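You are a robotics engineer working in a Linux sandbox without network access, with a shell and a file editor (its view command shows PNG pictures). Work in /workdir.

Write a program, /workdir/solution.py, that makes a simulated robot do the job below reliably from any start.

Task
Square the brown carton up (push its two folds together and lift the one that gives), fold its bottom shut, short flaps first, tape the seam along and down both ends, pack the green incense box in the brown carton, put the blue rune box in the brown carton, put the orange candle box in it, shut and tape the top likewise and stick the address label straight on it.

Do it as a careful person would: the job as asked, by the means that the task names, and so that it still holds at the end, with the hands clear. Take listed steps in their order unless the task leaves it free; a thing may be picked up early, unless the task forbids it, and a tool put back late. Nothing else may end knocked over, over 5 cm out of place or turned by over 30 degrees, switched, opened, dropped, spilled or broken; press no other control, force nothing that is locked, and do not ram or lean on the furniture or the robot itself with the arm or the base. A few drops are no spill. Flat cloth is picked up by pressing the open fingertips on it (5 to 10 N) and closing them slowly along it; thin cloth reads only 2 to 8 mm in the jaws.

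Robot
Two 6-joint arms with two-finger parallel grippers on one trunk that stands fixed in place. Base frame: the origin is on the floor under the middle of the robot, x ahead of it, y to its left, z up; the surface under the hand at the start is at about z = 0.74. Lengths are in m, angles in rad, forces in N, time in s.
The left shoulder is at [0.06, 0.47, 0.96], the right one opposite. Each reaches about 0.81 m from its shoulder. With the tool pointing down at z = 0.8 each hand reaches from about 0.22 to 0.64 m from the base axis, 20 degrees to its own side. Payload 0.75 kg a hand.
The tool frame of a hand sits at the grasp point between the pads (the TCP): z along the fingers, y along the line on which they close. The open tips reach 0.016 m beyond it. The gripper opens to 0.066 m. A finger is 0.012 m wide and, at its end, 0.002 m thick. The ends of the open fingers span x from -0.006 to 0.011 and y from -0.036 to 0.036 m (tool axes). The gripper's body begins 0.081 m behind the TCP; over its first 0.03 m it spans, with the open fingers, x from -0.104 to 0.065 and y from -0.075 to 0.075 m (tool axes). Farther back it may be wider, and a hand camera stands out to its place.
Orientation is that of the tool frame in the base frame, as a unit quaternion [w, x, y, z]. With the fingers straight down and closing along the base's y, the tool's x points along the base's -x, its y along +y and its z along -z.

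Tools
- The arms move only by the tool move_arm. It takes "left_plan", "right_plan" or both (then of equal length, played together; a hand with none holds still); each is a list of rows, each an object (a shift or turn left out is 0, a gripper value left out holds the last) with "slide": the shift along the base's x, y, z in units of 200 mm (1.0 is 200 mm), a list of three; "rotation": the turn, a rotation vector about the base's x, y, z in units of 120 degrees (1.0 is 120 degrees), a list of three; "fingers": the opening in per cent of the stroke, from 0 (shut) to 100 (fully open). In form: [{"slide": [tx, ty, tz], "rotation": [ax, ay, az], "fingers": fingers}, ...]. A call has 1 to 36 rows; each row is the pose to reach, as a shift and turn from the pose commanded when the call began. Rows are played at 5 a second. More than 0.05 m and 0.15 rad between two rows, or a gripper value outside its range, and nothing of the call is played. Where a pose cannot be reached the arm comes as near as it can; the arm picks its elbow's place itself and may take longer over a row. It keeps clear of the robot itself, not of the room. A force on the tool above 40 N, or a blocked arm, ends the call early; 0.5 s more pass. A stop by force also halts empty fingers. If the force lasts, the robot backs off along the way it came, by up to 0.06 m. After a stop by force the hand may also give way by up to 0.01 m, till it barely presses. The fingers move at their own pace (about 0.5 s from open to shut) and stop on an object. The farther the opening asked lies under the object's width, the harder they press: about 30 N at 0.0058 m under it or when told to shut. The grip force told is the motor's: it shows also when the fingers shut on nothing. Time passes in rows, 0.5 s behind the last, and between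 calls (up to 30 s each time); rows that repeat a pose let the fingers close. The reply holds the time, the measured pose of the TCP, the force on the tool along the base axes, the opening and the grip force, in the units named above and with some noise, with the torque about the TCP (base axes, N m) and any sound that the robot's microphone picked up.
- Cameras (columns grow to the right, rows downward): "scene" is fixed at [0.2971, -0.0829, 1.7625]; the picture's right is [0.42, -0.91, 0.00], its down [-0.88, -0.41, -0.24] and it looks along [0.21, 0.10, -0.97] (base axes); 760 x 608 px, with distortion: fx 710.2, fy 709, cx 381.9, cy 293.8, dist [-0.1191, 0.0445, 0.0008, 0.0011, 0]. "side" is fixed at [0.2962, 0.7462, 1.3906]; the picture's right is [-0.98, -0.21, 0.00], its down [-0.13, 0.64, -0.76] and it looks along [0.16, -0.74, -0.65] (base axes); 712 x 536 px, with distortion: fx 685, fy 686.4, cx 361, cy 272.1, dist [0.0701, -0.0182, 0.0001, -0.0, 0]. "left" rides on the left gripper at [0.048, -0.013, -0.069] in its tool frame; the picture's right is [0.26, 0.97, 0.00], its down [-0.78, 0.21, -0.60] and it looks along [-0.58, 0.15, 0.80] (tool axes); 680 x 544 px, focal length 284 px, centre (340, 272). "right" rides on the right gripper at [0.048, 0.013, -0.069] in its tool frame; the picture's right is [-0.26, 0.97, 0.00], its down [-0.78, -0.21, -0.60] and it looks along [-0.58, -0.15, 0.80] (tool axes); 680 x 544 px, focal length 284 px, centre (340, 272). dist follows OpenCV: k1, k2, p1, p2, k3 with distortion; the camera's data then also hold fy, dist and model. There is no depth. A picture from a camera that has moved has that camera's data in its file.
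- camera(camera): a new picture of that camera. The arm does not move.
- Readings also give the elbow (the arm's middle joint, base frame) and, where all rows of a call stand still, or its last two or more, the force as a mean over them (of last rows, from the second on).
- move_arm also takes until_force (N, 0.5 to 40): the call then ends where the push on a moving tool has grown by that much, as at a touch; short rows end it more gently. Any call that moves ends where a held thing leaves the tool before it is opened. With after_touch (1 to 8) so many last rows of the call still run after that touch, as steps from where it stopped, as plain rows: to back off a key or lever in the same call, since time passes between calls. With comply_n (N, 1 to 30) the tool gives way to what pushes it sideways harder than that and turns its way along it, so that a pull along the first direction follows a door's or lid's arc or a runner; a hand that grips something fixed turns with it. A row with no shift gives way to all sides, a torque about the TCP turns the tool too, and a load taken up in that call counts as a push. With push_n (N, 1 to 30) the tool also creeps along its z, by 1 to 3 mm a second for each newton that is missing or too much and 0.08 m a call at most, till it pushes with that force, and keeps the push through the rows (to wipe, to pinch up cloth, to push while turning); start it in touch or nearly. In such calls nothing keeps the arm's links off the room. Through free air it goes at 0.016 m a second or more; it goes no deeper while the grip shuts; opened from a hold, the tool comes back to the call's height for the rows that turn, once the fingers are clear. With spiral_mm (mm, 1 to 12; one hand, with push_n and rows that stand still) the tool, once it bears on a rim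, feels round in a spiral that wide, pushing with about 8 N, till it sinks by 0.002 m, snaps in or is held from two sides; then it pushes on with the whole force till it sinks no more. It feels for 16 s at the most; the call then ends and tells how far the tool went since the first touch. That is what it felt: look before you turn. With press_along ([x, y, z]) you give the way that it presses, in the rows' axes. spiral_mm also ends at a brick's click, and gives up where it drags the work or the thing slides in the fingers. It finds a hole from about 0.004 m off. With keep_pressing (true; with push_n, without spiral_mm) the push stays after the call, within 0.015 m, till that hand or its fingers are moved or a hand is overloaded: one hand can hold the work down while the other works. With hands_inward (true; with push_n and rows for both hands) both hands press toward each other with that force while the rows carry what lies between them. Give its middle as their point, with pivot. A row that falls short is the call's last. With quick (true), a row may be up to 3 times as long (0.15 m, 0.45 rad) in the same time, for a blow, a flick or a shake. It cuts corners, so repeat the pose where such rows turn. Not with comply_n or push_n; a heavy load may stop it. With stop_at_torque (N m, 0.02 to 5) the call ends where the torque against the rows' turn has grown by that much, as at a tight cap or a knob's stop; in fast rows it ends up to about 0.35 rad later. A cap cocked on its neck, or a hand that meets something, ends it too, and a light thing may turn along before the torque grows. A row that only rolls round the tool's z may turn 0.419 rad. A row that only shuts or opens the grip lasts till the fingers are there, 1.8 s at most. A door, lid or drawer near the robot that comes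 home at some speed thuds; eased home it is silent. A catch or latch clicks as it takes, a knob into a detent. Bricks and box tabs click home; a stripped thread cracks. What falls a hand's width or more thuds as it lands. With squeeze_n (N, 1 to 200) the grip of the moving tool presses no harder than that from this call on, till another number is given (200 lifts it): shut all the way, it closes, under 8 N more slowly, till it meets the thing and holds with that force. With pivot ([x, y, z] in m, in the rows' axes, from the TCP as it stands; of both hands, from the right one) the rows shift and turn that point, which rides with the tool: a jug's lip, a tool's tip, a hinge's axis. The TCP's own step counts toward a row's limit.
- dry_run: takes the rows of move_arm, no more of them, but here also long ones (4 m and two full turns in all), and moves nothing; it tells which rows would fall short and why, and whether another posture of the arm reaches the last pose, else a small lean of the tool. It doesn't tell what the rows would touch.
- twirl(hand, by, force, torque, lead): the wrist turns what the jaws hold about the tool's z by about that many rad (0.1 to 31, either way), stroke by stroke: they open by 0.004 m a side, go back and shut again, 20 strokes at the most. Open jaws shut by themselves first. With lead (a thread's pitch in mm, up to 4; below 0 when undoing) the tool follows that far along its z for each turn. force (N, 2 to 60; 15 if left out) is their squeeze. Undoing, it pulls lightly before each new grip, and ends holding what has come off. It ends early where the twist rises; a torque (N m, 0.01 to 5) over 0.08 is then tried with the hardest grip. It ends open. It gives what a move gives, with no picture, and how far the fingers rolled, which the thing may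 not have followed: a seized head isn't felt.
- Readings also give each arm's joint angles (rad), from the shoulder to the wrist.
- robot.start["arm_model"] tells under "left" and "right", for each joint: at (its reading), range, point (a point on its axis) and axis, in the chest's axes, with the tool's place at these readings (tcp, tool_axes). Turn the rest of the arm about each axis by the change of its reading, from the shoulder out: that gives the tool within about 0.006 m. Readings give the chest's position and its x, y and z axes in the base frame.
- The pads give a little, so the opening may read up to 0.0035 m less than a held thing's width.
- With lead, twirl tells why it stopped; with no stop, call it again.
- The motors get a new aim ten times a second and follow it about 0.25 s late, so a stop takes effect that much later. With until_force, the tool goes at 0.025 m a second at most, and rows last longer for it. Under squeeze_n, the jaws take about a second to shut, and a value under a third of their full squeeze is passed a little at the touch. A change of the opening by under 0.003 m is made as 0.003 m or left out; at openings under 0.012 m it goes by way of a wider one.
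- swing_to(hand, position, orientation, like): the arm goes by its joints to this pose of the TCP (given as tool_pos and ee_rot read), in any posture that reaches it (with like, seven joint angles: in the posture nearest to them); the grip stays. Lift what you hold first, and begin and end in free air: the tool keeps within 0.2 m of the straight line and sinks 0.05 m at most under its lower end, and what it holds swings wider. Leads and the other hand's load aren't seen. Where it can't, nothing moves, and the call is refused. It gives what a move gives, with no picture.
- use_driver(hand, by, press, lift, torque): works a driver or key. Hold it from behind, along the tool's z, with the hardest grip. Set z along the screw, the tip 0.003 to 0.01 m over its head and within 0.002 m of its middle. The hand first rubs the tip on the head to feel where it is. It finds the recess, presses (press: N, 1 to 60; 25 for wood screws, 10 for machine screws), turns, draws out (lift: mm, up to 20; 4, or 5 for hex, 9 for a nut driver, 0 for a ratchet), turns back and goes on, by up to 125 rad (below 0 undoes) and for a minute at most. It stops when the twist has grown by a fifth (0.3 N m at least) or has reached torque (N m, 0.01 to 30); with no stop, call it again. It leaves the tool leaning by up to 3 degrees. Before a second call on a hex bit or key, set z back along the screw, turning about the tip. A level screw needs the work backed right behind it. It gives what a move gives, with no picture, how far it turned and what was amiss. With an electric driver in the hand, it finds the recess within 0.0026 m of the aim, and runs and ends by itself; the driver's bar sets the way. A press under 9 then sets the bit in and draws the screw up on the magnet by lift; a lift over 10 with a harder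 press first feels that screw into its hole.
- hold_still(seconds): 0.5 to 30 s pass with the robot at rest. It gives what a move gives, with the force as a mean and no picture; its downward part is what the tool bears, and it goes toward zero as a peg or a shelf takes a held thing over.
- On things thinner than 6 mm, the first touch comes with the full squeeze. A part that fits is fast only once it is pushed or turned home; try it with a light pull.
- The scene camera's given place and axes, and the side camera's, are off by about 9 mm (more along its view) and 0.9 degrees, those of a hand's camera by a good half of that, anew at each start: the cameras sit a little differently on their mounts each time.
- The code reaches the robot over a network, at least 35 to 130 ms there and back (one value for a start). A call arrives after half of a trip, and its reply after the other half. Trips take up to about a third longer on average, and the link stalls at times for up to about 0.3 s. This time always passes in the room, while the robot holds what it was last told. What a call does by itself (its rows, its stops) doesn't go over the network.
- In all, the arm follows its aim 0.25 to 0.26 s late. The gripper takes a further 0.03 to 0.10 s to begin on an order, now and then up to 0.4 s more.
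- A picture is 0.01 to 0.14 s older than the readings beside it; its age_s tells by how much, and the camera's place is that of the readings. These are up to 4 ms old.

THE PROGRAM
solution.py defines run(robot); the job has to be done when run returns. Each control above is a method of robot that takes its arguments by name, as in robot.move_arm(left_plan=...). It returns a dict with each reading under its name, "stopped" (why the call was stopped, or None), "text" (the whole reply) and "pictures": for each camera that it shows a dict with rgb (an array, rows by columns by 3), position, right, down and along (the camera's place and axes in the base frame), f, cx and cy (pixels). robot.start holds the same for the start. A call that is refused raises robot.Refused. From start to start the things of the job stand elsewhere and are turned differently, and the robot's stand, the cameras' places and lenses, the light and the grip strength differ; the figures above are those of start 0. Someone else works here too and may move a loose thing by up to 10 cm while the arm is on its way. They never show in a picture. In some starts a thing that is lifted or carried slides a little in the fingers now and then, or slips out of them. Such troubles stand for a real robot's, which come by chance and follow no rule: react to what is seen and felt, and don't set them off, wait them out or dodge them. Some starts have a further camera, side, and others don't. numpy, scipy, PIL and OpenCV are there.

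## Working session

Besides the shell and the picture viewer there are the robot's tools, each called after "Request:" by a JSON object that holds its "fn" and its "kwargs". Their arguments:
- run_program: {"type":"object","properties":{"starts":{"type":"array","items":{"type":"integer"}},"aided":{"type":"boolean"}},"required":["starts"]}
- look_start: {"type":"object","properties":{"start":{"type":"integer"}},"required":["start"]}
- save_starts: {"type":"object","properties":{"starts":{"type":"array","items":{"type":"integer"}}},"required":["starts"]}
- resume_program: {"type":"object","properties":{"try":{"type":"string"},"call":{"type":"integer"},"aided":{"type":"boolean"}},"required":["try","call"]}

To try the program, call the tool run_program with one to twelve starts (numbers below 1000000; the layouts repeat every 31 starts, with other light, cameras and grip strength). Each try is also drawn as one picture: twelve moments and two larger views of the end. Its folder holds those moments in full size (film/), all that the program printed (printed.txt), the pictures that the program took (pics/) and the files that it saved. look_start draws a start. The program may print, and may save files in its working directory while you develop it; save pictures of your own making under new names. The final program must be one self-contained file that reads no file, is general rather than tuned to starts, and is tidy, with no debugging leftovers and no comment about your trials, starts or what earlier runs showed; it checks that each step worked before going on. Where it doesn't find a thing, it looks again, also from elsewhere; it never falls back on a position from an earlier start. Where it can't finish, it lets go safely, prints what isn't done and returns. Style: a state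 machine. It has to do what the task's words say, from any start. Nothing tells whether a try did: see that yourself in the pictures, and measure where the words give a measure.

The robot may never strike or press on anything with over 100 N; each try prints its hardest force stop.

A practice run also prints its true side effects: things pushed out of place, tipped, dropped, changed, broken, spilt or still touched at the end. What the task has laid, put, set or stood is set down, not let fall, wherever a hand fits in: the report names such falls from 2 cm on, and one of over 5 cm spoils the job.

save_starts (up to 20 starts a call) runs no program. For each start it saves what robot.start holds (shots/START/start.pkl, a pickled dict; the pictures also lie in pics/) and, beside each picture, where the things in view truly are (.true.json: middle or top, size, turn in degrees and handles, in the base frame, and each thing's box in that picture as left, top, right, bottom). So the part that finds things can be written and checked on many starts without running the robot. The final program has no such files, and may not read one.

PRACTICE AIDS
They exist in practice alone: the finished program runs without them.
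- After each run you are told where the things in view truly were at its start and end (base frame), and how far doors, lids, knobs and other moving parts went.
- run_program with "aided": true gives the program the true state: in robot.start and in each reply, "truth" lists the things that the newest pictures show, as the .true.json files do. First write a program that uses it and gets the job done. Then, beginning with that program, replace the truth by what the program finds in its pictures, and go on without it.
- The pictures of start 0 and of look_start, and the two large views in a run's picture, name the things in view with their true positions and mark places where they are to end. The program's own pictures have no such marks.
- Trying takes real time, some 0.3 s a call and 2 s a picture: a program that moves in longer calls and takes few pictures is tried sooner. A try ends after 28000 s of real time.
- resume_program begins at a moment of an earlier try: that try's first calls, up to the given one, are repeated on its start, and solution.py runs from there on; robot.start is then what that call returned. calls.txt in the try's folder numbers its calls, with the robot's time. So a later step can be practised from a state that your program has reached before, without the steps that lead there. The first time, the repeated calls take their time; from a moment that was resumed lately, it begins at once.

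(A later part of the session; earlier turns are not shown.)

View /workdir/shots/0/pics/000_scene.png

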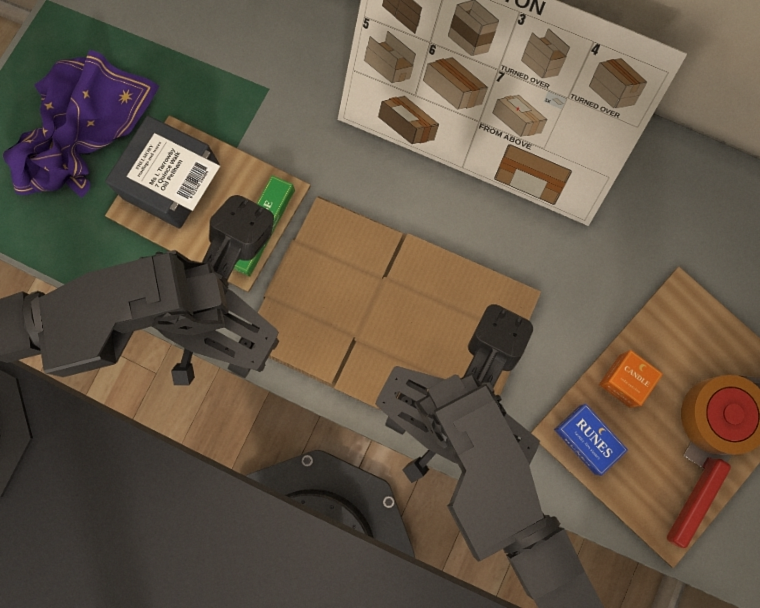

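```bash
cd /workdir; mkdir -p v; cat > mosaic.py <<'E'
import sys,cv2,numpy as np
def mosaic(files,out,cols=3,scale=1.0,labels=None):
    ims=[cv2.imread(f) if isinstance(f,str) else f for f in files]
    ims=[cv2.resize(i,None,fx=scale,fy=scale,interpolation=cv2.INTER_AREA) for i in ims]
    h=max(i.shape[0] for i in ims);w=max(i.shape[1] for i in ims)
    rows=(len(ims)+cols-1)//cols
    M=np.zeros((rows*h,cols*w,3),np.uint8)
    for k,i in enumerate(ims):
        r,c=divmod(k,cols)
        M[r*h:r*h+i.shape[0],c*w:c*w+i.shape[1]]=i
        t=labels[k] if labels else (files[k][-28:] if isinstance(files[k],str) else str(k))
        cv2.putText(M,t,(c*w+4,r*h+14),0,0.45,(0,255,255),1)
    cv2.imwrite(out,M)
if __name__=='__main__':
    mosaic(sys.argv[4:],sys.argv[1],int(sys.argv[2]),float(sys.argv[3]))
E
python3 mosaic.py v/m.png 4 0.6 $(for i in $(seq 1 12); do echo shots/$i/pics/000_scene.png; done)
python3 - <<'E'
import json,glob
for s in range(31):
    th={}
    for f in glob.glob(f'shots/{s}/pics/*.true.json'):
        for t in json.load(open(f))['things']: th[t['name']]=t
    def g(n): 
        t=th.get(n)
        return (t['centre'],t['size'],t['yaw']) if t else None
    print(s,'C',g('brown carton'),'in',th['brown carton inside']['size'],'\n   G',g('green incense box'),'B',g('blue rune box'),'O',g('orange candle box'),'\n   L',g('address label'),[n for n in th if 'brown carton' not in n and n not in('green incense box','blue rune box','orange candle box','address label','order board','label feeder')])
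E
```

```text
0 C ([0.465, 0.085, 0.742], [0.22, 0.101, 0.004], -90.0) in [0.208, 0.138] 
   G ([0.509, 0.244, 0.762], [0.15, 0.036, 0.026], 0.0) B ([0.422, -0.314, 0.765], [0.085, 0.052, 0.032], -114.0) O ([0.521, -0.332, 0.774], [0.055, 0.055, 0.05], -103.0) 
   L ([0.516, 0.379, 0.824], [0.076, 0.114, 0.0], -3.0) []
1 C ([0.417, 0.01, 0.742], [0.22, 0.101, 0.004], -81.0) in [0.208, 0.138] 
   G ([0.516, 0.255, 0.762], [0.15, 0.036, 0.026], -3.0) B ([0.658, -0.465, 0.765], [0.085, 0.052, 0.032], 96.0) O ([0.563, -0.499, 0.774], [0.055, 0.055, 0.05], 107.0) 
   L ([0.53, 0.389, 0.824], [0.076, 0.114, 0.0], -6.0) ['red tape gun', 'tape gun board']
2 C None in [0.208, 0.138] 
   G ([0.387, 0.382, 0.762], [0.15, 0.036, 0.026], -86.0) B ([0.434, -0.542, 0.765], [0.085, 0.052, 0.032], -16.0) O ([0.438, -0.441, 0.774], [0.055, 0.055, 0.05], -5.0) 
   L ([0.522, 0.383, 0.824], [0.076, 0.114, 0.0], -89.0) []
3 C ([0.464, 0.03, 0.742], [0.22, 0.101, 0.004], -87.0) in [0.208, 0.138] 
   G ([0.411, 0.354, 0.762], [0.15, 0.036, 0.026], -97.0) B ([0.507, -0.586, 0.765], [0.085, 0.052, 0.032], 12.0) O ([0.464, -0.494, 0.774], [0.055, 0.055, 0.05], 23.0) 
   L ([0.543, 0.33, 0.824], [0.076, 0.114, 0.0], -100.0) []
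4 C ([0.359, -0.07, 0.742], [0.22, 0.101, 0.004], -79.0) in [0.208, 0.138] 
   G ([0.368, 0.268, 0.762], [0.15, 0.036, 0.026], -83.0) B ([0.351, -0.465, 0.765], [0.085, 0.052, 0.032], -79.0) O ([0.443, -0.423, 0.774], [0.055, 0.055, 0.05], -68.0) 
   L ([0.503, 0.278, 0.824], [0.076, 0.114, 0.0], -86.0) []
5 C ([0.481, 0.077, 0.742], [0.22, 0.101, 0.004], -90.0) in [0.208, 0.138] 
   G ([0.415, 0.385, 0.762], [0.15, 0.036, 0.026], -87.0) B ([0.721, -0.392, 0.765], [0.085, 0.052, 0.032], 105.0) O ([0.633, -0.441, 0.774], [0.055, 0.055, 0.05], 116.0) 
   L ([0.55, 0.385, 0.824], [0.076, 0.114, 0.0], -90.0) []
6 C ([0.465, 0.035, 0.742], [0.22, 0.101, 0.004], -90.0) in [0.208, 0.138] 
   G ([0.488, 0.293, 0.762], [0.15, 0.036, 0.026], -78.0) B ([0.417, -0.432, 0.765], [0.085, 0.052, 0.032], -78.0) O ([0.508, -0.388, 0.774], [0.055, 0.055, 0.05], -67.0) 
   L ([0.622, 0.315, 0.824], [0.076, 0.114, 0.0], -81.0) []
7 C ([0.453, 0.033, 0.742], [0.22, 0.101, 0.004], -84.0) in [0.208, 0.138] 
   G ([0.6, 0.308, 0.762], [0.15, 0.036, 0.026], 84.0) B ([0.663, -0.436, 0.765], [0.085, 0.052, 0.032], 105.0) O ([0.575, -0.485, 0.774], [0.055, 0.055, 0.05], 116.0) 
   L ([0.466, 0.328, 0.824], [0.076, 0.114, 0.0], 81.0) ['red tape gun', 'tape gun board']
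8 C ([0.465, 0.009, 0.742], [0.22, 0.101, 0.004], -105.0) in [0.208, 0.138] 
   G ([0.365, 0.335, 0.762], [0.15, 0.036, 0.026], -87.0) B ([0.437, -0.35, 0.765], [0.085, 0.052, 0.032], -94.0) O ([0.537, -0.333, 0.774], [0.055, 0.055, 0.05], -83.0) 
   L ([0.5, 0.335, 0.824], [0.076, 0.114, 0.0], -90.0) []
9 C ([0.44, 0.048, 0.742], [0.22, 0.101, 0.004], -79.0) in [0.208, 0.138] 
   G ([0.534, 0.221, 0.762], [0.15, 0.036, 0.026], 1.0) B ([0.595, -0.504, 0.765], [0.085, 0.052, 0.032], 80.0) O ([0.494, -0.509, 0.774], [0.055, 0.055, 0.05], 91.0) 
   L ([0.539, 0.356, 0.824], [0.076, 0.114, 0.0], -2.0) ['red tape gun']
10 C ([0.385, -0.016, 0.742], [0.22, 0.101, 0.004], -86.0) in [0.208, 0.138] 
   G ([0.378, 0.273, 0.762], [0.15, 0.036, 0.026], -71.0) B ([0.34, -0.569, 0.765], [0.085, 0.052, 0.032], -4.0) O ([0.323, -0.469, 0.774], [0.055, 0.055, 0.05], 7.0) 
   L ([0.508, 0.309, 0.824], [0.076, 0.114, 0.0], -74.0) []
11 C ([0.492, 0.033, 0.742], [0.22, 0.101, 0.004], -91.0) in [0.208, 0.138] 
   G ([0.415, 0.285, 0.762], [0.15, 0.036, 0.026], -87.0) B ([0.485, -0.582, 0.765], [0.085, 0.052, 0.032], 2.0) O ([0.458, -0.484, 0.774], [0.055, 0.055, 0.05], 13.0) 
   L ([0.55, 0.285, 0.824], [0.076, 0.114, 0.0], -90.0) []
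12 C ([0.421, 0.036, 0.742], [0.22, 0.101, 0.004], -88.0) in [0.208, 0.138] 
   G ([0.43, 0.415, 0.762], [0.15, 0.036, 0.026], -179.0) B ([0.604, -0.456, 0.765], [0.085, 0.052, 0.032], 91.0) O ([0.507, -0.482, 0.774], [0.055, 0.055, 0.05], 102.0) 
   L ([0.425, 0.28, 0.824], [0.076, 0.114, 0.0], 178.0) ['red tape gun']
13 C None in [0.208, 0.138] 
   G ([0.408, 0.453, 0.762], [0.15, 0.036, 0.026], -174.0) B ([0.663, -0.45, 0.765], [0.085, 0.052, 0.032], 102.0) O ([0.572, -0.493, 0.774], [0.055, 0.055, 0.05], 113.0) 
   L ([0.416, 0.318, 0.824], [0.076, 0.114, 0.0], -177.0) ['red tape gun']
14 C ([0.415, 0.048, 0.742], [0.22, 0.101, 0.004], -79.0) in [0.208, 0.138] 
   G ([0.359, 0.326, 0.762], [0.15, 0.036, 0.026], -88.0) B ([0.568, -0.501, 0.765], [0.085, 0.052, 0.032], 72.0) O ([0.467, -0.493, 0.774], [0.055, 0.055, 0.05], 83.0) 
   L ([0.494, 0.325, 0.824], [0.076, 0.114, 0.0], -91.0) ['red tape gun', 'tape gun board']
15 C None in [0.208, 0.138] 
   G ([0.54, 0.415, 0.762], [0.15, 0.036, 0.026], 178.0) B ([0.52, -0.302, 0.765], [0.085, 0.052, 0.032], -173.0) O ([0.556, -0.397, 0.774], [0.055, 0.055, 0.05], -162.0) 
   L ([0.528, 0.28, 0.824], [0.076, 0.114, 0.0], 175.0) ['red tape gun']
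16 C ([0.365, 0.135, 0.742], [0.22, 0.101, 0.004], -90.0) in [0.208, 0.138] 
   G ([0.34, 0.31, 0.762], [0.15, 0.036, 0.026], 7.0) B ([0.558, -0.458, 0.765], [0.085, 0.052, 0.032], 77.0) O ([0.456, -0.46, 0.774], [0.055, 0.055, 0.05], 88.0) 
   L ([0.332, 0.445, 0.824], [0.076, 0.114, 0.0], 4.0) ['red tape gun']
17 C None in [0.208, 0.138] 
   G ([0.358, 0.227, 0.762], [0.15, 0.036, 0.026], -2.0) B ([0.353, -0.384, 0.765], [0.085, 0.052, 0.032], -87.0) O ([0.45, -0.356, 0.774], [0.055, 0.055, 0.05], -76.0) 
   L ([0.371, 0.361, 0.824], [0.076, 0.114, 0.0], -5.0) []
18 C ([0.411, 0.024, 0.742], [0.22, 0.101, 0.004], -72.0) in [0.208, 0.138] 
   G ([0.354, 0.32, 0.762], [0.15, 0.036, 0.026], -92.0) B ([0.39, -0.326, 0.765], [0.085, 0.052, 0.032], -87.0) O ([0.487, -0.297, 0.774], [0.055, 0.055, 0.05], -76.0) 
   L ([0.489, 0.308, 0.824], [0.076, 0.114, 0.0], -95.0) []
19 C ([0.504, 0.05, 0.742], [0.22, 0.101, 0.004], -91.0) in [0.208, 0.138] 
   G ([0.657, 0.283, 0.762], [0.15, 0.036, 0.026], 75.0) B ([0.435, -0.33, 0.765], [0.085, 0.052, 0.032], -93.0) O ([0.534, -0.312, 0.774], [0.055, 0.055, 0.05], -82.0) 
   L ([0.529, 0.326, 0.824], [0.076, 0.114, 0.0], 72.0) ['purple moon cloth', 'tape gun board']
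20 C ([0.415, 0.035, 0.742], [0.22, 0.101, 0.004], -90.0) in [0.208, 0.138] 
   G ([0.351, 0.301, 0.762], [0.15, 0.036, 0.026], -81.0) B ([0.526, -0.352, 0.765], [0.085, 0.052, 0.032], -166.0) O ([0.572, -0.442, 0.774], [0.055, 0.055, 0.05], -155.0) 
   L ([0.485, 0.315, 0.824], [0.076, 0.114, 0.0], -84.0) []
21 C ([0.459, -0.001, 0.742], [0.22, 0.101, 0.004], -104.0) in [0.208, 0.138] 
   G ([0.598, 0.285, 0.762], [0.15, 0.036, 0.026], 91.0) B ([0.38, -0.369, 0.765], [0.085, 0.052, 0.032], -92.0) O ([0.479, -0.35, 0.774], [0.055, 0.055, 0.05], -81.0) 
   L ([0.463, 0.29, 0.824], [0.076, 0.114, 0.0], 88.0) []
22 C ([0.379, 0.041, 0.742], [0.22, 0.101, 0.004], -76.0) in [0.208, 0.138] 
   G ([0.368, 0.354, 0.762], [0.15, 0.036, 0.026], -110.0) B ([0.503, -0.303, 0.765], [0.085, 0.052, 0.032], 172.0) O ([0.512, -0.404, 0.774], [0.055, 0.055, 0.05], -177.0) 
   L ([0.492, 0.302, 0.824], [0.076, 0.114, 0.0], -113.0) []
23 C None in [0.208, 0.138] 
   G ([0.412, 0.271, 0.762], [0.15, 0.036, 0.026], -91.0) B ([0.568, -0.399, 0.765], [0.085, 0.052, 0.032], -172.0) O ([0.605, -0.493, 0.774], [0.055, 0.055, 0.05], -161.0) 
   L ([0.547, 0.262, 0.824], [0.076, 0.114, 0.0], -94.0) []
24 C ([0.414, 0.057, 0.742], [0.22, 0.101, 0.004], -80.0) in [0.208, 0.138] 
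   G ([0.584, 0.325, 0.762], [0.15, 0.036, 0.026], 87.0) B ([0.45, -0.325, 0.765], [0.085, 0.052, 0.032], -97.0) O ([0.551, -0.314, 0.774], [0.055, 0.055, 0.05], -86.0) 
   L ([0.45, 0.34, 0.824], [0.076, 0.114, 0.0], 84.0) ['tape gun board']
25 C ([0.465, 0.035, 0.742], [0.22, 0.101, 0.004], -90.0) in [0.208, 0.138] 
   G ([0.365, 0.285, 0.762], [0.15, 0.036, 0.026], -87.0) B ([0.455, -0.359, 0.765], [0.085, 0.052, 0.032], -117.0) O ([0.554, -0.382, 0.774], [0.055, 0.055, 0.05], -106.0) 
   L ([0.5, 0.285, 0.824], [0.076, 0.114, 0.0], -90.0) []
26 C ([0.434, 0.065, 0.742], [0.22, 0.101, 0.004], -82.0) in [0.208, 0.138] 
   G ([0.449, 0.366, 0.762], [0.15, 0.036, 0.026], -76.0) B ([0.653, -0.505, 0.765], [0.085, 0.052, 0.032], 67.0) O ([0.553, -0.488, 0.774], [0.055, 0.055, 0.05], 78.0) 
   L ([0.581, 0.392, 0.824], [0.076, 0.114, 0.0], -79.0) ['red tape gun']
27 C ([0.36, 0.048, 0.742], [0.22, 0.101, 0.004], -75.0) in [0.208, 0.138] 
   G ([0.441, 0.25, 0.762], [0.15, 0.036, 0.026], -10.0) B ([0.425, -0.522, 0.765], [0.085, 0.052, 0.032], -20.0) O ([0.437, -0.421, 0.774], [0.055, 0.055, 0.05], -9.0) 
   L ([0.471, 0.382, 0.824], [0.076, 0.114, 0.0], -13.0) ['red tape gun', 'tape gun board']
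28 C ([0.331, 0.042, 0.742], [0.22, 0.101, 0.004], -6.0) in [0.208, 0.138] 
   G ([0.309, 0.33, 0.762], [0.15, 0.036, 0.026], -88.0) B ([0.309, -0.597, 0.765], [0.085, 0.052, 0.032], -5.0) O ([0.294, -0.497, 0.774], [0.055, 0.055, 0.05], 6.0) 
   L ([0.444, 0.329, 0.824], [0.076, 0.114, 0.0], -91.0) ['red tape gun', 'tape gun board']
29 C ([0.412, 0.091, 0.742], [0.22, 0.101, 0.004], -95.0) in [0.208, 0.138] 
   G ([0.365, 0.335, 0.762], [0.15, 0.036, 0.026], -87.0) B ([0.394, -0.486, 0.765], [0.085, 0.052, 0.032], -19.0) O ([0.404, -0.385, 0.774], [0.055, 0.055, 0.05], -8.0) 
   L ([0.5, 0.335, 0.824], [0.076, 0.114, 0.0], -90.0) []
30 C ([0.465, 0.085, 0.742], [0.22, 0.101, 0.004], -90.0) in [0.208, 0.138] 
   G ([0.416, 0.453, 0.762], [0.15, 0.036, 0.026], -174.0) B ([0.686, -0.469, 0.765], [0.085, 0.052, 0.032], 99.0) O ([0.593, -0.508, 0.774], [0.055, 0.055, 0.05], 110.0) 
   L ([0.423, 0.318, 0.824], [0.076, 0.114, 0.0], -177.0) []
```

View /workdir/v/m.png

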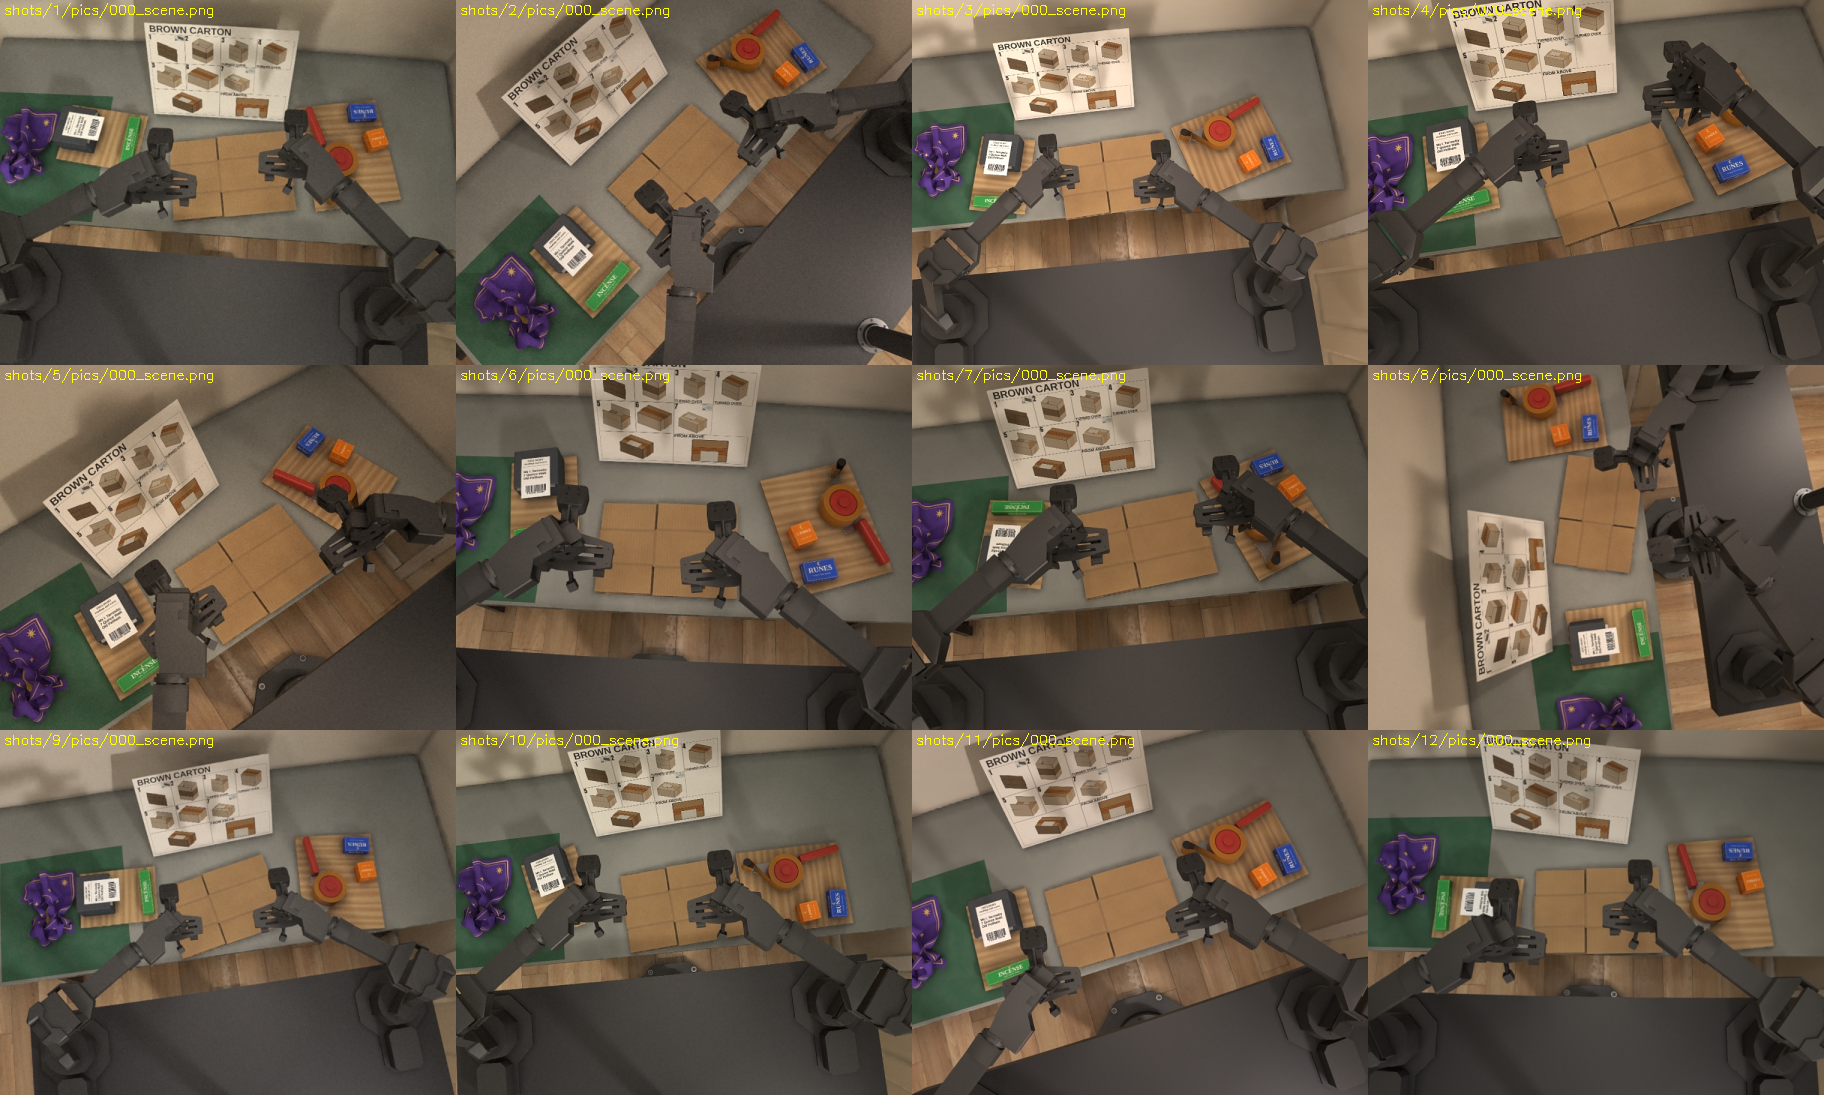

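```bash
cd /workdir; python3 - <<'E'
import json,glob,cv2,numpy as np
for s in range(31):
    th={}
    for f in glob.glob(f'shots/{s}/pics/*.true.json'):
        for t in json.load(open(f))['things']: th[t['name']]=t
    for n in ('red tape gun','tape gun board','purple moon cloth'):
        if n in th: print(s,th[n])
    c=json.load(open(f'shots/{s}/pics/000_scene.json')); print('   cam',s,c['position'],c['along'],c['f'])
E
python3 - <<'E'
import cv2
a=cv2.imread('/workdir/shots/1/pics/000_scene.png')[30:210,230:510]
b=cv2.imread('/workdir/shots/6/pics/000_scene.png')[130:400,480:760]
import sys; sys.path.insert(0,'/workdir')
from mosaic import mosaic
mosaic([cv2.resize(a,None,fx=3.3,fy=3.3,interpolation=cv2.INTER_CUBIC),cv2.resize(b,None,fx=3,fy=3,interpolation=cv2.INTER_CUBIC)],'/workdir/v/m.png',2)
E
```

```text
   cam 0 [0.2971, -0.0829, 1.7625] [0.2148, 0.1008, -0.9714] 710.2
1 {'name': 'red tape gun', 'centre': [0.516, -0.36, 0.778], 'size': [0.307, 0.125, 0.058], 'yaw': -159.0, 'tilt': 0, 'foot_top_z': [0.749, 0.807], 'handles': [[0.597, -0.31, 0.778]], 'box': [0, 212, 6, 221]}
1 {'name': 'tape gun board', 'centre': [0.527, -0.42, 0.744], 'size': [0.27, 0.34, 0.009], 'yaw': 101.0, 'tilt': 0, 'foot_top_z': [0.74, 0.749], 'box': [0, 146, 39, 220]}
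   cam 1 [0.1162, -0.0781, 1.8468] [0.2706, 0.0179, -0.9625] 628.9
   cam 2 [0.2735, 0.2067, 1.842] [0.1665, -0.1793, -0.9696] 638.4
   cam 3 [0.0802, -0.0482, 2.2001] [0.264, -0.0293, -0.9641] 742.2
   cam 4 [0.0546, -0.033, 1.7669] [0.3215, -0.0511, -0.9455] 668.1
   cam 5 [0.2535, 0.2521, 1.7905] [0.2884, -0.1977, -0.9369] 657.4
   cam 6 [0.1505, -0.0767, 1.7977] [0.3111, 0.0112, -0.9503] 697.7
7 {'name': 'red tape gun', 'centre': [0.506, -0.355, 0.778], 'size': [0.307, 0.125, 0.058], 'yaw': -150.0, 'tilt': 0, 'foot_top_z': [0.749, 0.807], 'handles': [[0.578, -0.292, 0.778]]}
7 {'name': 'tape gun board', 'centre': [0.526, -0.412, 0.744], 'size': [0.27, 0.34, 0.009], 'yaw': 110.0, 'tilt': 0, 'foot_top_z': [0.74, 0.749], 'box': [0, 212, 21, 241]}
   cam 7 [0.0873, -0.0161, 1.8038] [0.3477, -0.0346, -0.937] 673.0
   cam 8 [0.4777, 0.1271, 1.7721] [-0.0118, -0.0829, -0.9965] 527.4
9 {'name': 'red tape gun', 'centre': [0.489, -0.362, 0.778], 'size': [0.307, 0.125, 0.058], 'yaw': -175.0, 'tilt': 0, 'foot_top_z': [0.749, 0.807], 'handles': [[0.58, -0.337, 0.778]]}
   cam 9 [0.0778, 0.0117, 2.1814] [0.2605, -0.0391, -0.9647] 742.2
   cam 10 [0.2108, -0.0874, 1.8594] [0.161, -0.0182, -0.9868] 614.5
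   cam 11 [0.2804, -0.0467, 1.8387] [0.1852, -0.0599, -0.9809] 633.8
12 {'name': 'red tape gun', 'centre': [0.472, -0.338, 0.778], 'size': [0.307, 0.125, 0.058], 'yaw': -164.0, 'tilt': 0, 'foot_top_z': [0.749, 0.807], 'handles': [[0.557, -0.296, 0.778]], 'box': [0, 161, 36, 234]}
   cam 12 [0.1814, -0.0463, 1.8415] [0.2228, 0.0038, -0.9749] 637.5
13 {'name': 'red tape gun', 'centre': [0.511, -0.359, 0.778], 'size': [0.307, 0.125, 0.058], 'yaw': -153.0, 'tilt': 0, 'foot_top_z': [0.749, 0.807], 'handles': [[0.587, -0.301, 0.778]]}
   cam 13 [0.5751, 0.0633, 1.8685] [-0.0664, -0.0666, -0.9956] 670.0
14 {'name': 'red tape gun', 'centre': [0.482, -0.347, 0.778], 'size': [0.307, 0.125, 0.058], 'yaw': 177.0, 'tilt': 0, 'foot_top_z': [0.749, 0.807], 'handles': [[0.576, -0.334, 0.778]]}
14 {'name': 'tape gun board', 'centre': [0.467, -0.406, 0.744], 'size': [0.27, 0.34, 0.009], 'yaw': 77.0, 'tilt': 0, 'foot_top_z': [0.74, 0.749], 'box': [0, 45, 27, 237]}
   cam 14 [0.1264, -0.3134, 1.8082] [0.3566, 0.2158, -0.909] 691.1
15 {'name': 'red tape gun', 'centre': [0.417, -0.446, 0.778], 'size': [0.307, 0.125, 0.058], 'yaw': -68.0, 'tilt': 0, 'foot_top_z': [0.749, 0.807], 'handles': [[0.366, -0.366, 0.778]]}
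   cam 15 [0.4364, -0.1054, 1.8564] [0.0449, 0.0605, -0.9972] 550.1
16 {'name': 'red tape gun', 'centre': [0.457, -0.313, 0.778], 'size': [0.307, 0.125, 0.058], 'yaw': -178.0, 'tilt': 0, 'foot_top_z': [0.749, 0.807], 'handles': [[0.55, -0.292, 0.778]], 'box': [0, 144, 11, 199]}
   cam 16 [0.0181, -0.105, 1.8483] [0.363, 0.0805, -0.9283] 637.0
   cam 17 [0.0522, -0.0941, 1.7349] [0.3802, 0.0778, -0.9216] 694.6
   cam 18 [0.1857, -0.0788, 1.7347] [0.2386, 0.074, -0.9683] 680.5
19 {'name': 'tape gun board', 'centre': [0.557, -0.397, 0.744], 'size': [0.27, 0.34, 0.009], 'yaw': -88.0, 'tilt': 0, 'foot_top_z': [0.74, 0.749]}
19 {'name': 'purple moon cloth', 'centre': [0.568, 0.555, 0.763], 'corners': [[0.676, 0.638, 0.755], [0.448, 0.58, 0.753], [0.487, 0.482, 0.741], [0.707, 0.464, 0.74]], 'top_z': 0.806, 'own_corners': [[0.5, 0.593, 0.74], [0.487, 0.482, 0.741], [0.707, 0.464, 0.74], [0.626, 0.664, 0.74]], 'lies_open': 0.38, 'box': [127, 192, 265, 331]}
   cam 19 [0.2744, -0.1668, 1.8518] [0.1928, 0.2494, -0.949] 535.9
   cam 20 [0.2492, 0.0881, 1.7999] [0.1981, -0.0788, -0.977] 621.5
   cam 21 [0.4436, 0.0307, 1.8198] [0.0254, -0.0456, -0.9986] 719.1
   cam 22 [0.1944, 0.1036, 1.7939] [0.2072, -0.0759, -0.9753] 637.6
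   cam 23 [0.1769, 0.0463, 1.7755] [0.3088, -0.1014, -0.9457] 685.1
24 {'name': 'tape gun board', 'centre': [0.568, -0.4, 0.744], 'size': [0.27, 0.34, 0.009], 'yaw': -92.0, 'tilt': 0, 'foot_top_z': [0.74, 0.749], 'box': [0, 170, 27, 254]}
   cam 24 [0.2315, 0.0265, 1.8032] [0.1597, -0.0088, -0.9871] 695.2
   cam 25 [0.2807, 0.0154, 1.7562] [0.1842, -0.0439, -0.9819] 622.5
26 {'name': 'red tape gun', 'centre': [0.58, -0.343, 0.778], 'size': [0.307, 0.125, 0.058], 'yaw': 172.0, 'tilt': 0, 'foot_top_z': [0.749, 0.807], 'handles': [[0.675, -0.339, 0.778]]}
   cam 26 [0.1337, 0.0525, 1.862] [0.2804, -0.0394, -0.9591] 624.2
27 {'name': 'red tape gun', 'centre': [0.583, -0.442, 0.778], 'size': [0.307, 0.125, 0.058], 'yaw': 85.0, 'tilt': 0, 'foot_top_z': [0.749, 0.807], 'handles': [[0.591, -0.536, 0.778]]}
27 {'name': 'tape gun board', 'centre': [0.524, -0.424, 0.744], 'size': [0.27, 0.34, 0.009], 'yaw': -15.0, 'tilt': 0, 'foot_top_z': [0.74, 0.749], 'box': [0, 281, 7, 312]}
   cam 27 [0.1556, -0.3275, 1.8273] [0.2049, 0.2471, -0.9471] 585.3
28 {'name': 'red tape gun', 'centre': [0.44, -0.478, 0.778], 'size': [0.307, 0.125, 0.058], 'yaw': 100.0, 'tilt': 0, 'foot_top_z': [0.749, 0.807], 'handles': [[0.473, -0.567, 0.778]]}
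28 {'name': 'tape gun board', 'centre': [0.379, -0.477, 0.744], 'size': [0.27, 0.34, 0.009], 'yaw': 0.0, 'tilt': 0, 'foot_top_z': [0.74, 0.749]}
   cam 28 [0.0444, 0.0435, 1.8356] [0.2954, -0.1289, -0.9466] 610.3
   cam 29 [0.1642, 0.0228, 1.8122] [0.2172, -0.064, -0.974] 637.2
   cam 30 [0.2098, -0.1597, 1.9429] [0.275, 0.1108, -0.955] 651.6
```

View /workdir/v/m.png

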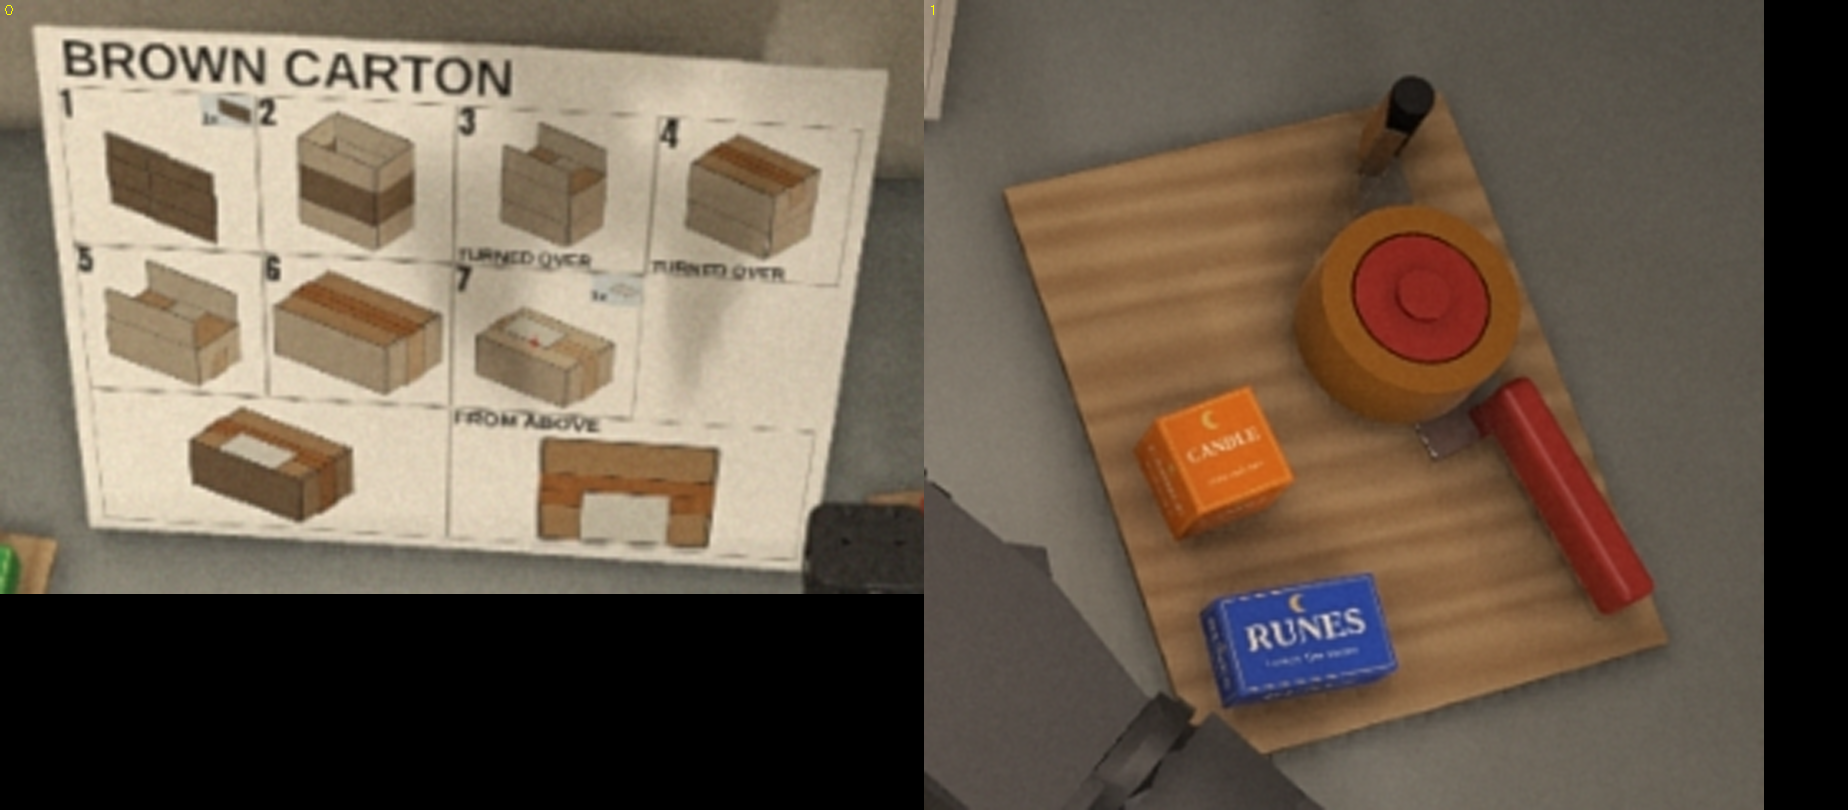

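```bash
cd /workdir; mkdir -p src; cat > src/base0.py <<'E'
import numpy as np, math, pickle, time
from scipy.spatial.transform import Rotation as Rot
np.set_printoptions(precision=4, suppress=True, linewidth=160)
def quat_R(q): return Rot.from_quat([q[1],q[2],q[3],q[0]]).as_matrix()
def R_quat(R):
    q=Rot.from_matrix(R).as_quat(); return [float(q[3]),float(q[0]),float(q[1]),float(q[2])]
def rv(v): return Rot.from_rotvec(np.asarray(v,float)).as_matrix()
def lg(R): return Rot.from_matrix(R).as_rotvec()
def unit(v):
    v=np.asarray(v,float); return v/np.linalg.norm(v)
def frame(z,xh):
    z=unit(z); x=np.asarray(xh,float); x=unit(x-z*(x@z)); return np.column_stack([x,np.cross(z,x),z])
class Bot:
    def __init__(s,robot):
        s.r=robot; s.last=robot.start
        s.cmd={h:s.pose(h) for h in('left','right')}
    def pose(s,h): return np.array(s.last[h+'_tool_pos']),quat_R(s.last[h+'_ee_rot'])
    def go(s,speed=0.04,**kw):
        tg={h:kw.pop(h) for h in('left','right') if h in kw}
        n=1
        for h,(p,R,*f) in tg.items():
            p0,R0=s.cmd[h]
            n=max(n,math.ceil(np.linalg.norm(np.array(p)-p0)/speed),math.ceil(np.linalg.norm(lg(R@R0.T))/0.13))
        for h,(p,R,*f) in tg.items():
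            p0,R0=s.cmd[h]; rows=[]
            for i in range(1,n+1):
                row={'slide':list((np.array(p)-p0)*i/n/0.2),'rotation':list(lg(R@R0.T)*i/n/math.radians(120))}
                if f: row['fingers']=f[0]
                rows.append(row)
            kw[h+'_plan']=rows; s.cmd[h]=(np.array(p,float),R)
        s.last=s.r.move_arm(**kw)
        return s.last
E
cat src/base0.py > solution.py; cat >> solution.py <<'E'
def run(robot):
    print([a for a in dir(robot) if not a.startswith('_')])
    print(robot.start.keys())
    b=Bot(robot)
    t=time.time()
    D=frame([0,0,-1],[-1,0,0])
    r=b.go(left=([0.35,0.35,1.1],D),right=([0.56,-0.0,0.95],frame([1,0,-0.2],[0,0,-1])))
    print(r['text']); print(r.keys(), r['pictures'].keys(), time.time()-t)
    r=robot.camera(camera='right'); print(r['text'],r.keys(), time.time()-t)
    r=b.go(right=([0.62,0.0,0.86],frame([1,0,-0.2],[0,0,-1])))
    r=robot.camera(camera='right')
    r=b.go(right=([0.45,-0.2,0.95],D))
    r=b.go(right=([0.50,-0.45,0.88],D))
    print(r['text'])
    r=robot.camera(camera='right')
    r=robot.camera(camera='scene')
    r=robot.hold_still(seconds=1.0)
    print(r['text'])
    for k,v in r.get('truth',{}).items() if isinstance(r.get('truth'),dict) else enumerate(r.get('truth',[])): print(k,v)
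    print(robot.dry_run(right_plan=[{'slide':[3,0,0]}]))
E
```

```text
(no output)
```

Request:
{"fn": "run_program", "kwargs": {"starts": [6], "aided": true}}

```text
start 6: the program ran to its end; ended at 11 s after 10 calls; force stops 0; side effects: none; picture: runs/003_start6/film.png
truly, at the start (base frame, m): brown carton middle [0.465, 0.035, 0.742], turned -90.0 degrees; green incense box middle [0.488, 0.293, 0.762], turned -78.0 degrees; brown carton inside top [0.42, 0.035, 0.818], turned -90.0 degrees; blue rune box middle [0.417, -0.432, 0.765], turned -78.0 degrees; orange candle box middle [0.508, -0.388, 0.774], turned -67.0 degrees; address label middle [0.622, 0.315, 0.824], turned -81.0 degrees; brown carton back bottom flap middle [0.376, -0.115, 0.751], turned to 0.0 degrees (shut 90.0, open 0.0); brown carton left bottom flap middle [0.38, 0.07, 0.748], turned to 0.0 degrees (shut 90.0, open 0.0); brown carton front bottom flap middle [0.376, 0.035, 0.742], turned to 0.0 degrees (shut 90.0, open 0.0); brown carton back wall middle [0.465, -0.115, 0.751], turned to 178.0 degrees (shut 90.0, open 0.0); brown carton left wall middle [0.465, 0.07, 0.748], turned to 2.0 degrees (shut 90.0, open 0.0); brown carton left top flap middle [0.55, 0.07, 0.748], turned to 0.0 degrees (shut 90.0, open 0.0); brown carton back top flap middle [0.554, -0.115, 0.751], turned to 0.0 degrees (shut 90.0, open 0.0); brown carton front top flap middle [0.554, 0.035, 0.742], turned to 0.0 degrees (shut 90.0, open 0.0); order board middle [0.587, 0.309, 0.744], turned -81.0 degrees
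truly, at the end (base frame, m): brown carton middle [0.465, 0.035, 0.742], turned -90.0 degrees; green incense box middle [0.488, 0.293, 0.762], turned -78.0 degrees; brown carton inside top [0.42, 0.035, 0.818], turned -90.0 degrees; blue rune box middle [0.417, -0.432, 0.765], turned -78.0 degrees; orange candle box middle [0.508, -0.388, 0.774], turned -67.0 degrees; address label middle [0.622, 0.315, 0.824], turned -81.0 degrees; tape gun board middle [0.552, -0.464, 0.744], turned -73.0 degrees; red tape gun middle [0.569, -0.523, 0.778], turned 27.0 degrees; brown carton right wall middle [0.465, -0.15, 0.744], turned to 2.0 degrees (shut 90.0, open 0.0); brown carton right top flap middle [0.55, -0.15, 0.744], turned to -0.0 degrees (shut 90.0, open 0.0); brown carton back wall middle [0.465, -0.115, 0.751], turned to 178.0 degrees (shut 90.0, open 0.0); brown carton back top flap middle [0.554, -0.115, 0.751], turned to 0.0 degrees (shut 90.0, open 0.0); brown carton back bottom flap middle [0.376, -0.115, 0.751], turned to 0.0 degrees (shut 90.0, open 0.0); purple moon cloth middle [0.518, 0.555, 0.763], its own corners [[0.45, 0.593, 0.74], [0.437, 0.482, 0.741], [0.657, 0.464, 0.74], [0.576, 0.664, 0.74]], 38% lying open; order board middle [0.587, 0.309, 0.744], turned -81.0 degrees; label feeder middle [0.647, 0.319, 0.786], turned -81.0 degrees
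truly, parts that move: brown carton back bottom flap turns from 90 (shut) to 0 (open) degrees: 0 at the start, 0 to 0 on the way, 0 at the end; brown carton left bottom flap turns from 90 (shut) to 0 (open) degrees: 0 at the start, 0 to 0 on the way, 0 at the end; brown carton front bottom flap turns from 90 (shut) to 0 (open) degrees: 0 at the start, 0 to 0 on the way, 0 at the end; brown carton back wall turns from 90 (shut) to 0 (open) degrees: 178 at the start, 178 to 178 on the way, 178 at the end; brown carton left wall turns from 90 (shut) to 0 (open) degrees: 2 at the start, 2 to 2 on the way, 2 at the end; brown carton left top flap turns from 90 (shut) to 0 (open) degrees: 0 at the start, 0 to 0 on the way, 0 at the end; brown carton back top flap turns from 90 (shut) to 0 (open) degrees: 0 at the start, 0 to 0 on the way, 0 at the end; brown carton front top flap turns from 90 (shut) to 0 (open) degrees: 0 at the start, 0 to 0 on the way, 0 at the end
ide', 'top': [0.42, 0.035, 0.818], 'size': [0.208, 0.138], 'yaw': -90.0}, {'name': 'blue rune box', 'centre': [0.417, -0.432, 0.765], 'size': [0.085, 0.052, 0.032], 'yaw': -78.0, 'tilt': 0, 'foot_top_z': [0.749, 0.781]}, {'name': 'orange candle box', 'centre': [0.508, -0.388, 0.774], 'size': [0.055, 0.055, 0.05], 'yaw': -67.0, 'tilt': 0, 'foot_top_z': [0.749, 0.799]}, {'name': 'address label', 'centre': [0.622, 0.315, 0.824], 'size': [0.076, 0.114, 0.0], 'yaw': -81.0, 'tilt': 0, 'foot_top_z': [0.823, 0.825]}, {'name': 'tape gun board', 'centre': [0.552, -0.464, 0.744], 'size': [0.27, 0.34, 0.009], 'yaw': -73.0, 'tilt': 0, 'foot_top_z': [0.74, 0.749]}, {'name': 'red tape gun', 'centre': [0.569, -0.523, 0.778], 'size': [0.307, 0.125, 0.058], 'yaw': 27.0, 'tilt': 0, 'foot_top_z': [0.749, 0.807], 'handles': [[0.493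, -0.58, 0.778]]}, {'name': 'brown carton right wall', 'centre': [0.465, -0.15, 0.744], 'moves': 'turns', 'axis': [-1.0, 0.0, 0.0], 'pivot': [0.465, -0.075, 0.743], 'now': 2.0, 'shut_open': [90.0, 0.0]}, {'name': 'brown carton right top flap', 'centre': [0.55, -0.15, 0.744], 'handles': [[0.58, -0.15, 0.744]], 'moves': 'turns', 'axis': [0.0, -1.0, 0.03], 'pivot': [0.512, -0.15, 0.744], 'now': -0.0, 'shut_open': [90.0, 0.0]}, {'name': 'brown carton back wall', 'centre': [0.465, -0.115, 0.751], 'moves': 'turns', 'axis': [-1.0, 0.0, 0.0], 'pivot': [0.465, -0.225, 0.749], 'now': 178.0, 'shut_open': [90.0, 0.0]}, {'name': 'brown carton back top flap', 'centre': [0.554, -0.115, 0.751], 'handles': [[0.584, -0.115, 0.751]], 'moves': 'turns', 'axis': [0.0, 1.0, 0.0], 'pivot': [0.516, -0.115, 0.751], 'now': 0.0, 'shut_open': [90.0, 0.0]}, {'name': 'brown carton back bottom flap', 'centre': [0.376, -0.115, 0.751], 'handles': [[0.346, -0.151, 0.751]], 'moves': 'turns', 'axis': [0.0, -1.0, 0.0], 'pivot': [0.414, -0.115, 0.751], 'now': 0.0, 'shut_open': [90.0, 0.0]}, {'name': 'purple moon cloth', 'centre': [0.518, 0.555, 0.763], 'corners': [[0.626, 0.638, 0.755], [0.398, 0.58, 0.753], [0.437, 0.482, 0.741], [0.657, 0.464, 0.74]], 'top_z': 0.806, 'own_corners': [[0.45, 0.593, 0.74], [0.437, 0.482, 0.741], [0.657, 0.464, 0.74], [0.576, 0.664, 0.74]], 'lies_open': 0.38}, {'name': 'order board', 'centre': [0.587, 0.309, 0.744], 'size': [0.19, 0.26, 0.009], 'yaw': -81.0, 'tilt': 0, 'foot_top_z': [0.74, 0.749]}, {'name': 'label feeder', 'centre': [0.647, 0.319, 0.786], 'size': [0.12, 0.118, 0.075], 'yaw': -81.0, 'tilt': 0, 'foot_top_z': [0.749, 0.824]}], 'pictures': {}}
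```

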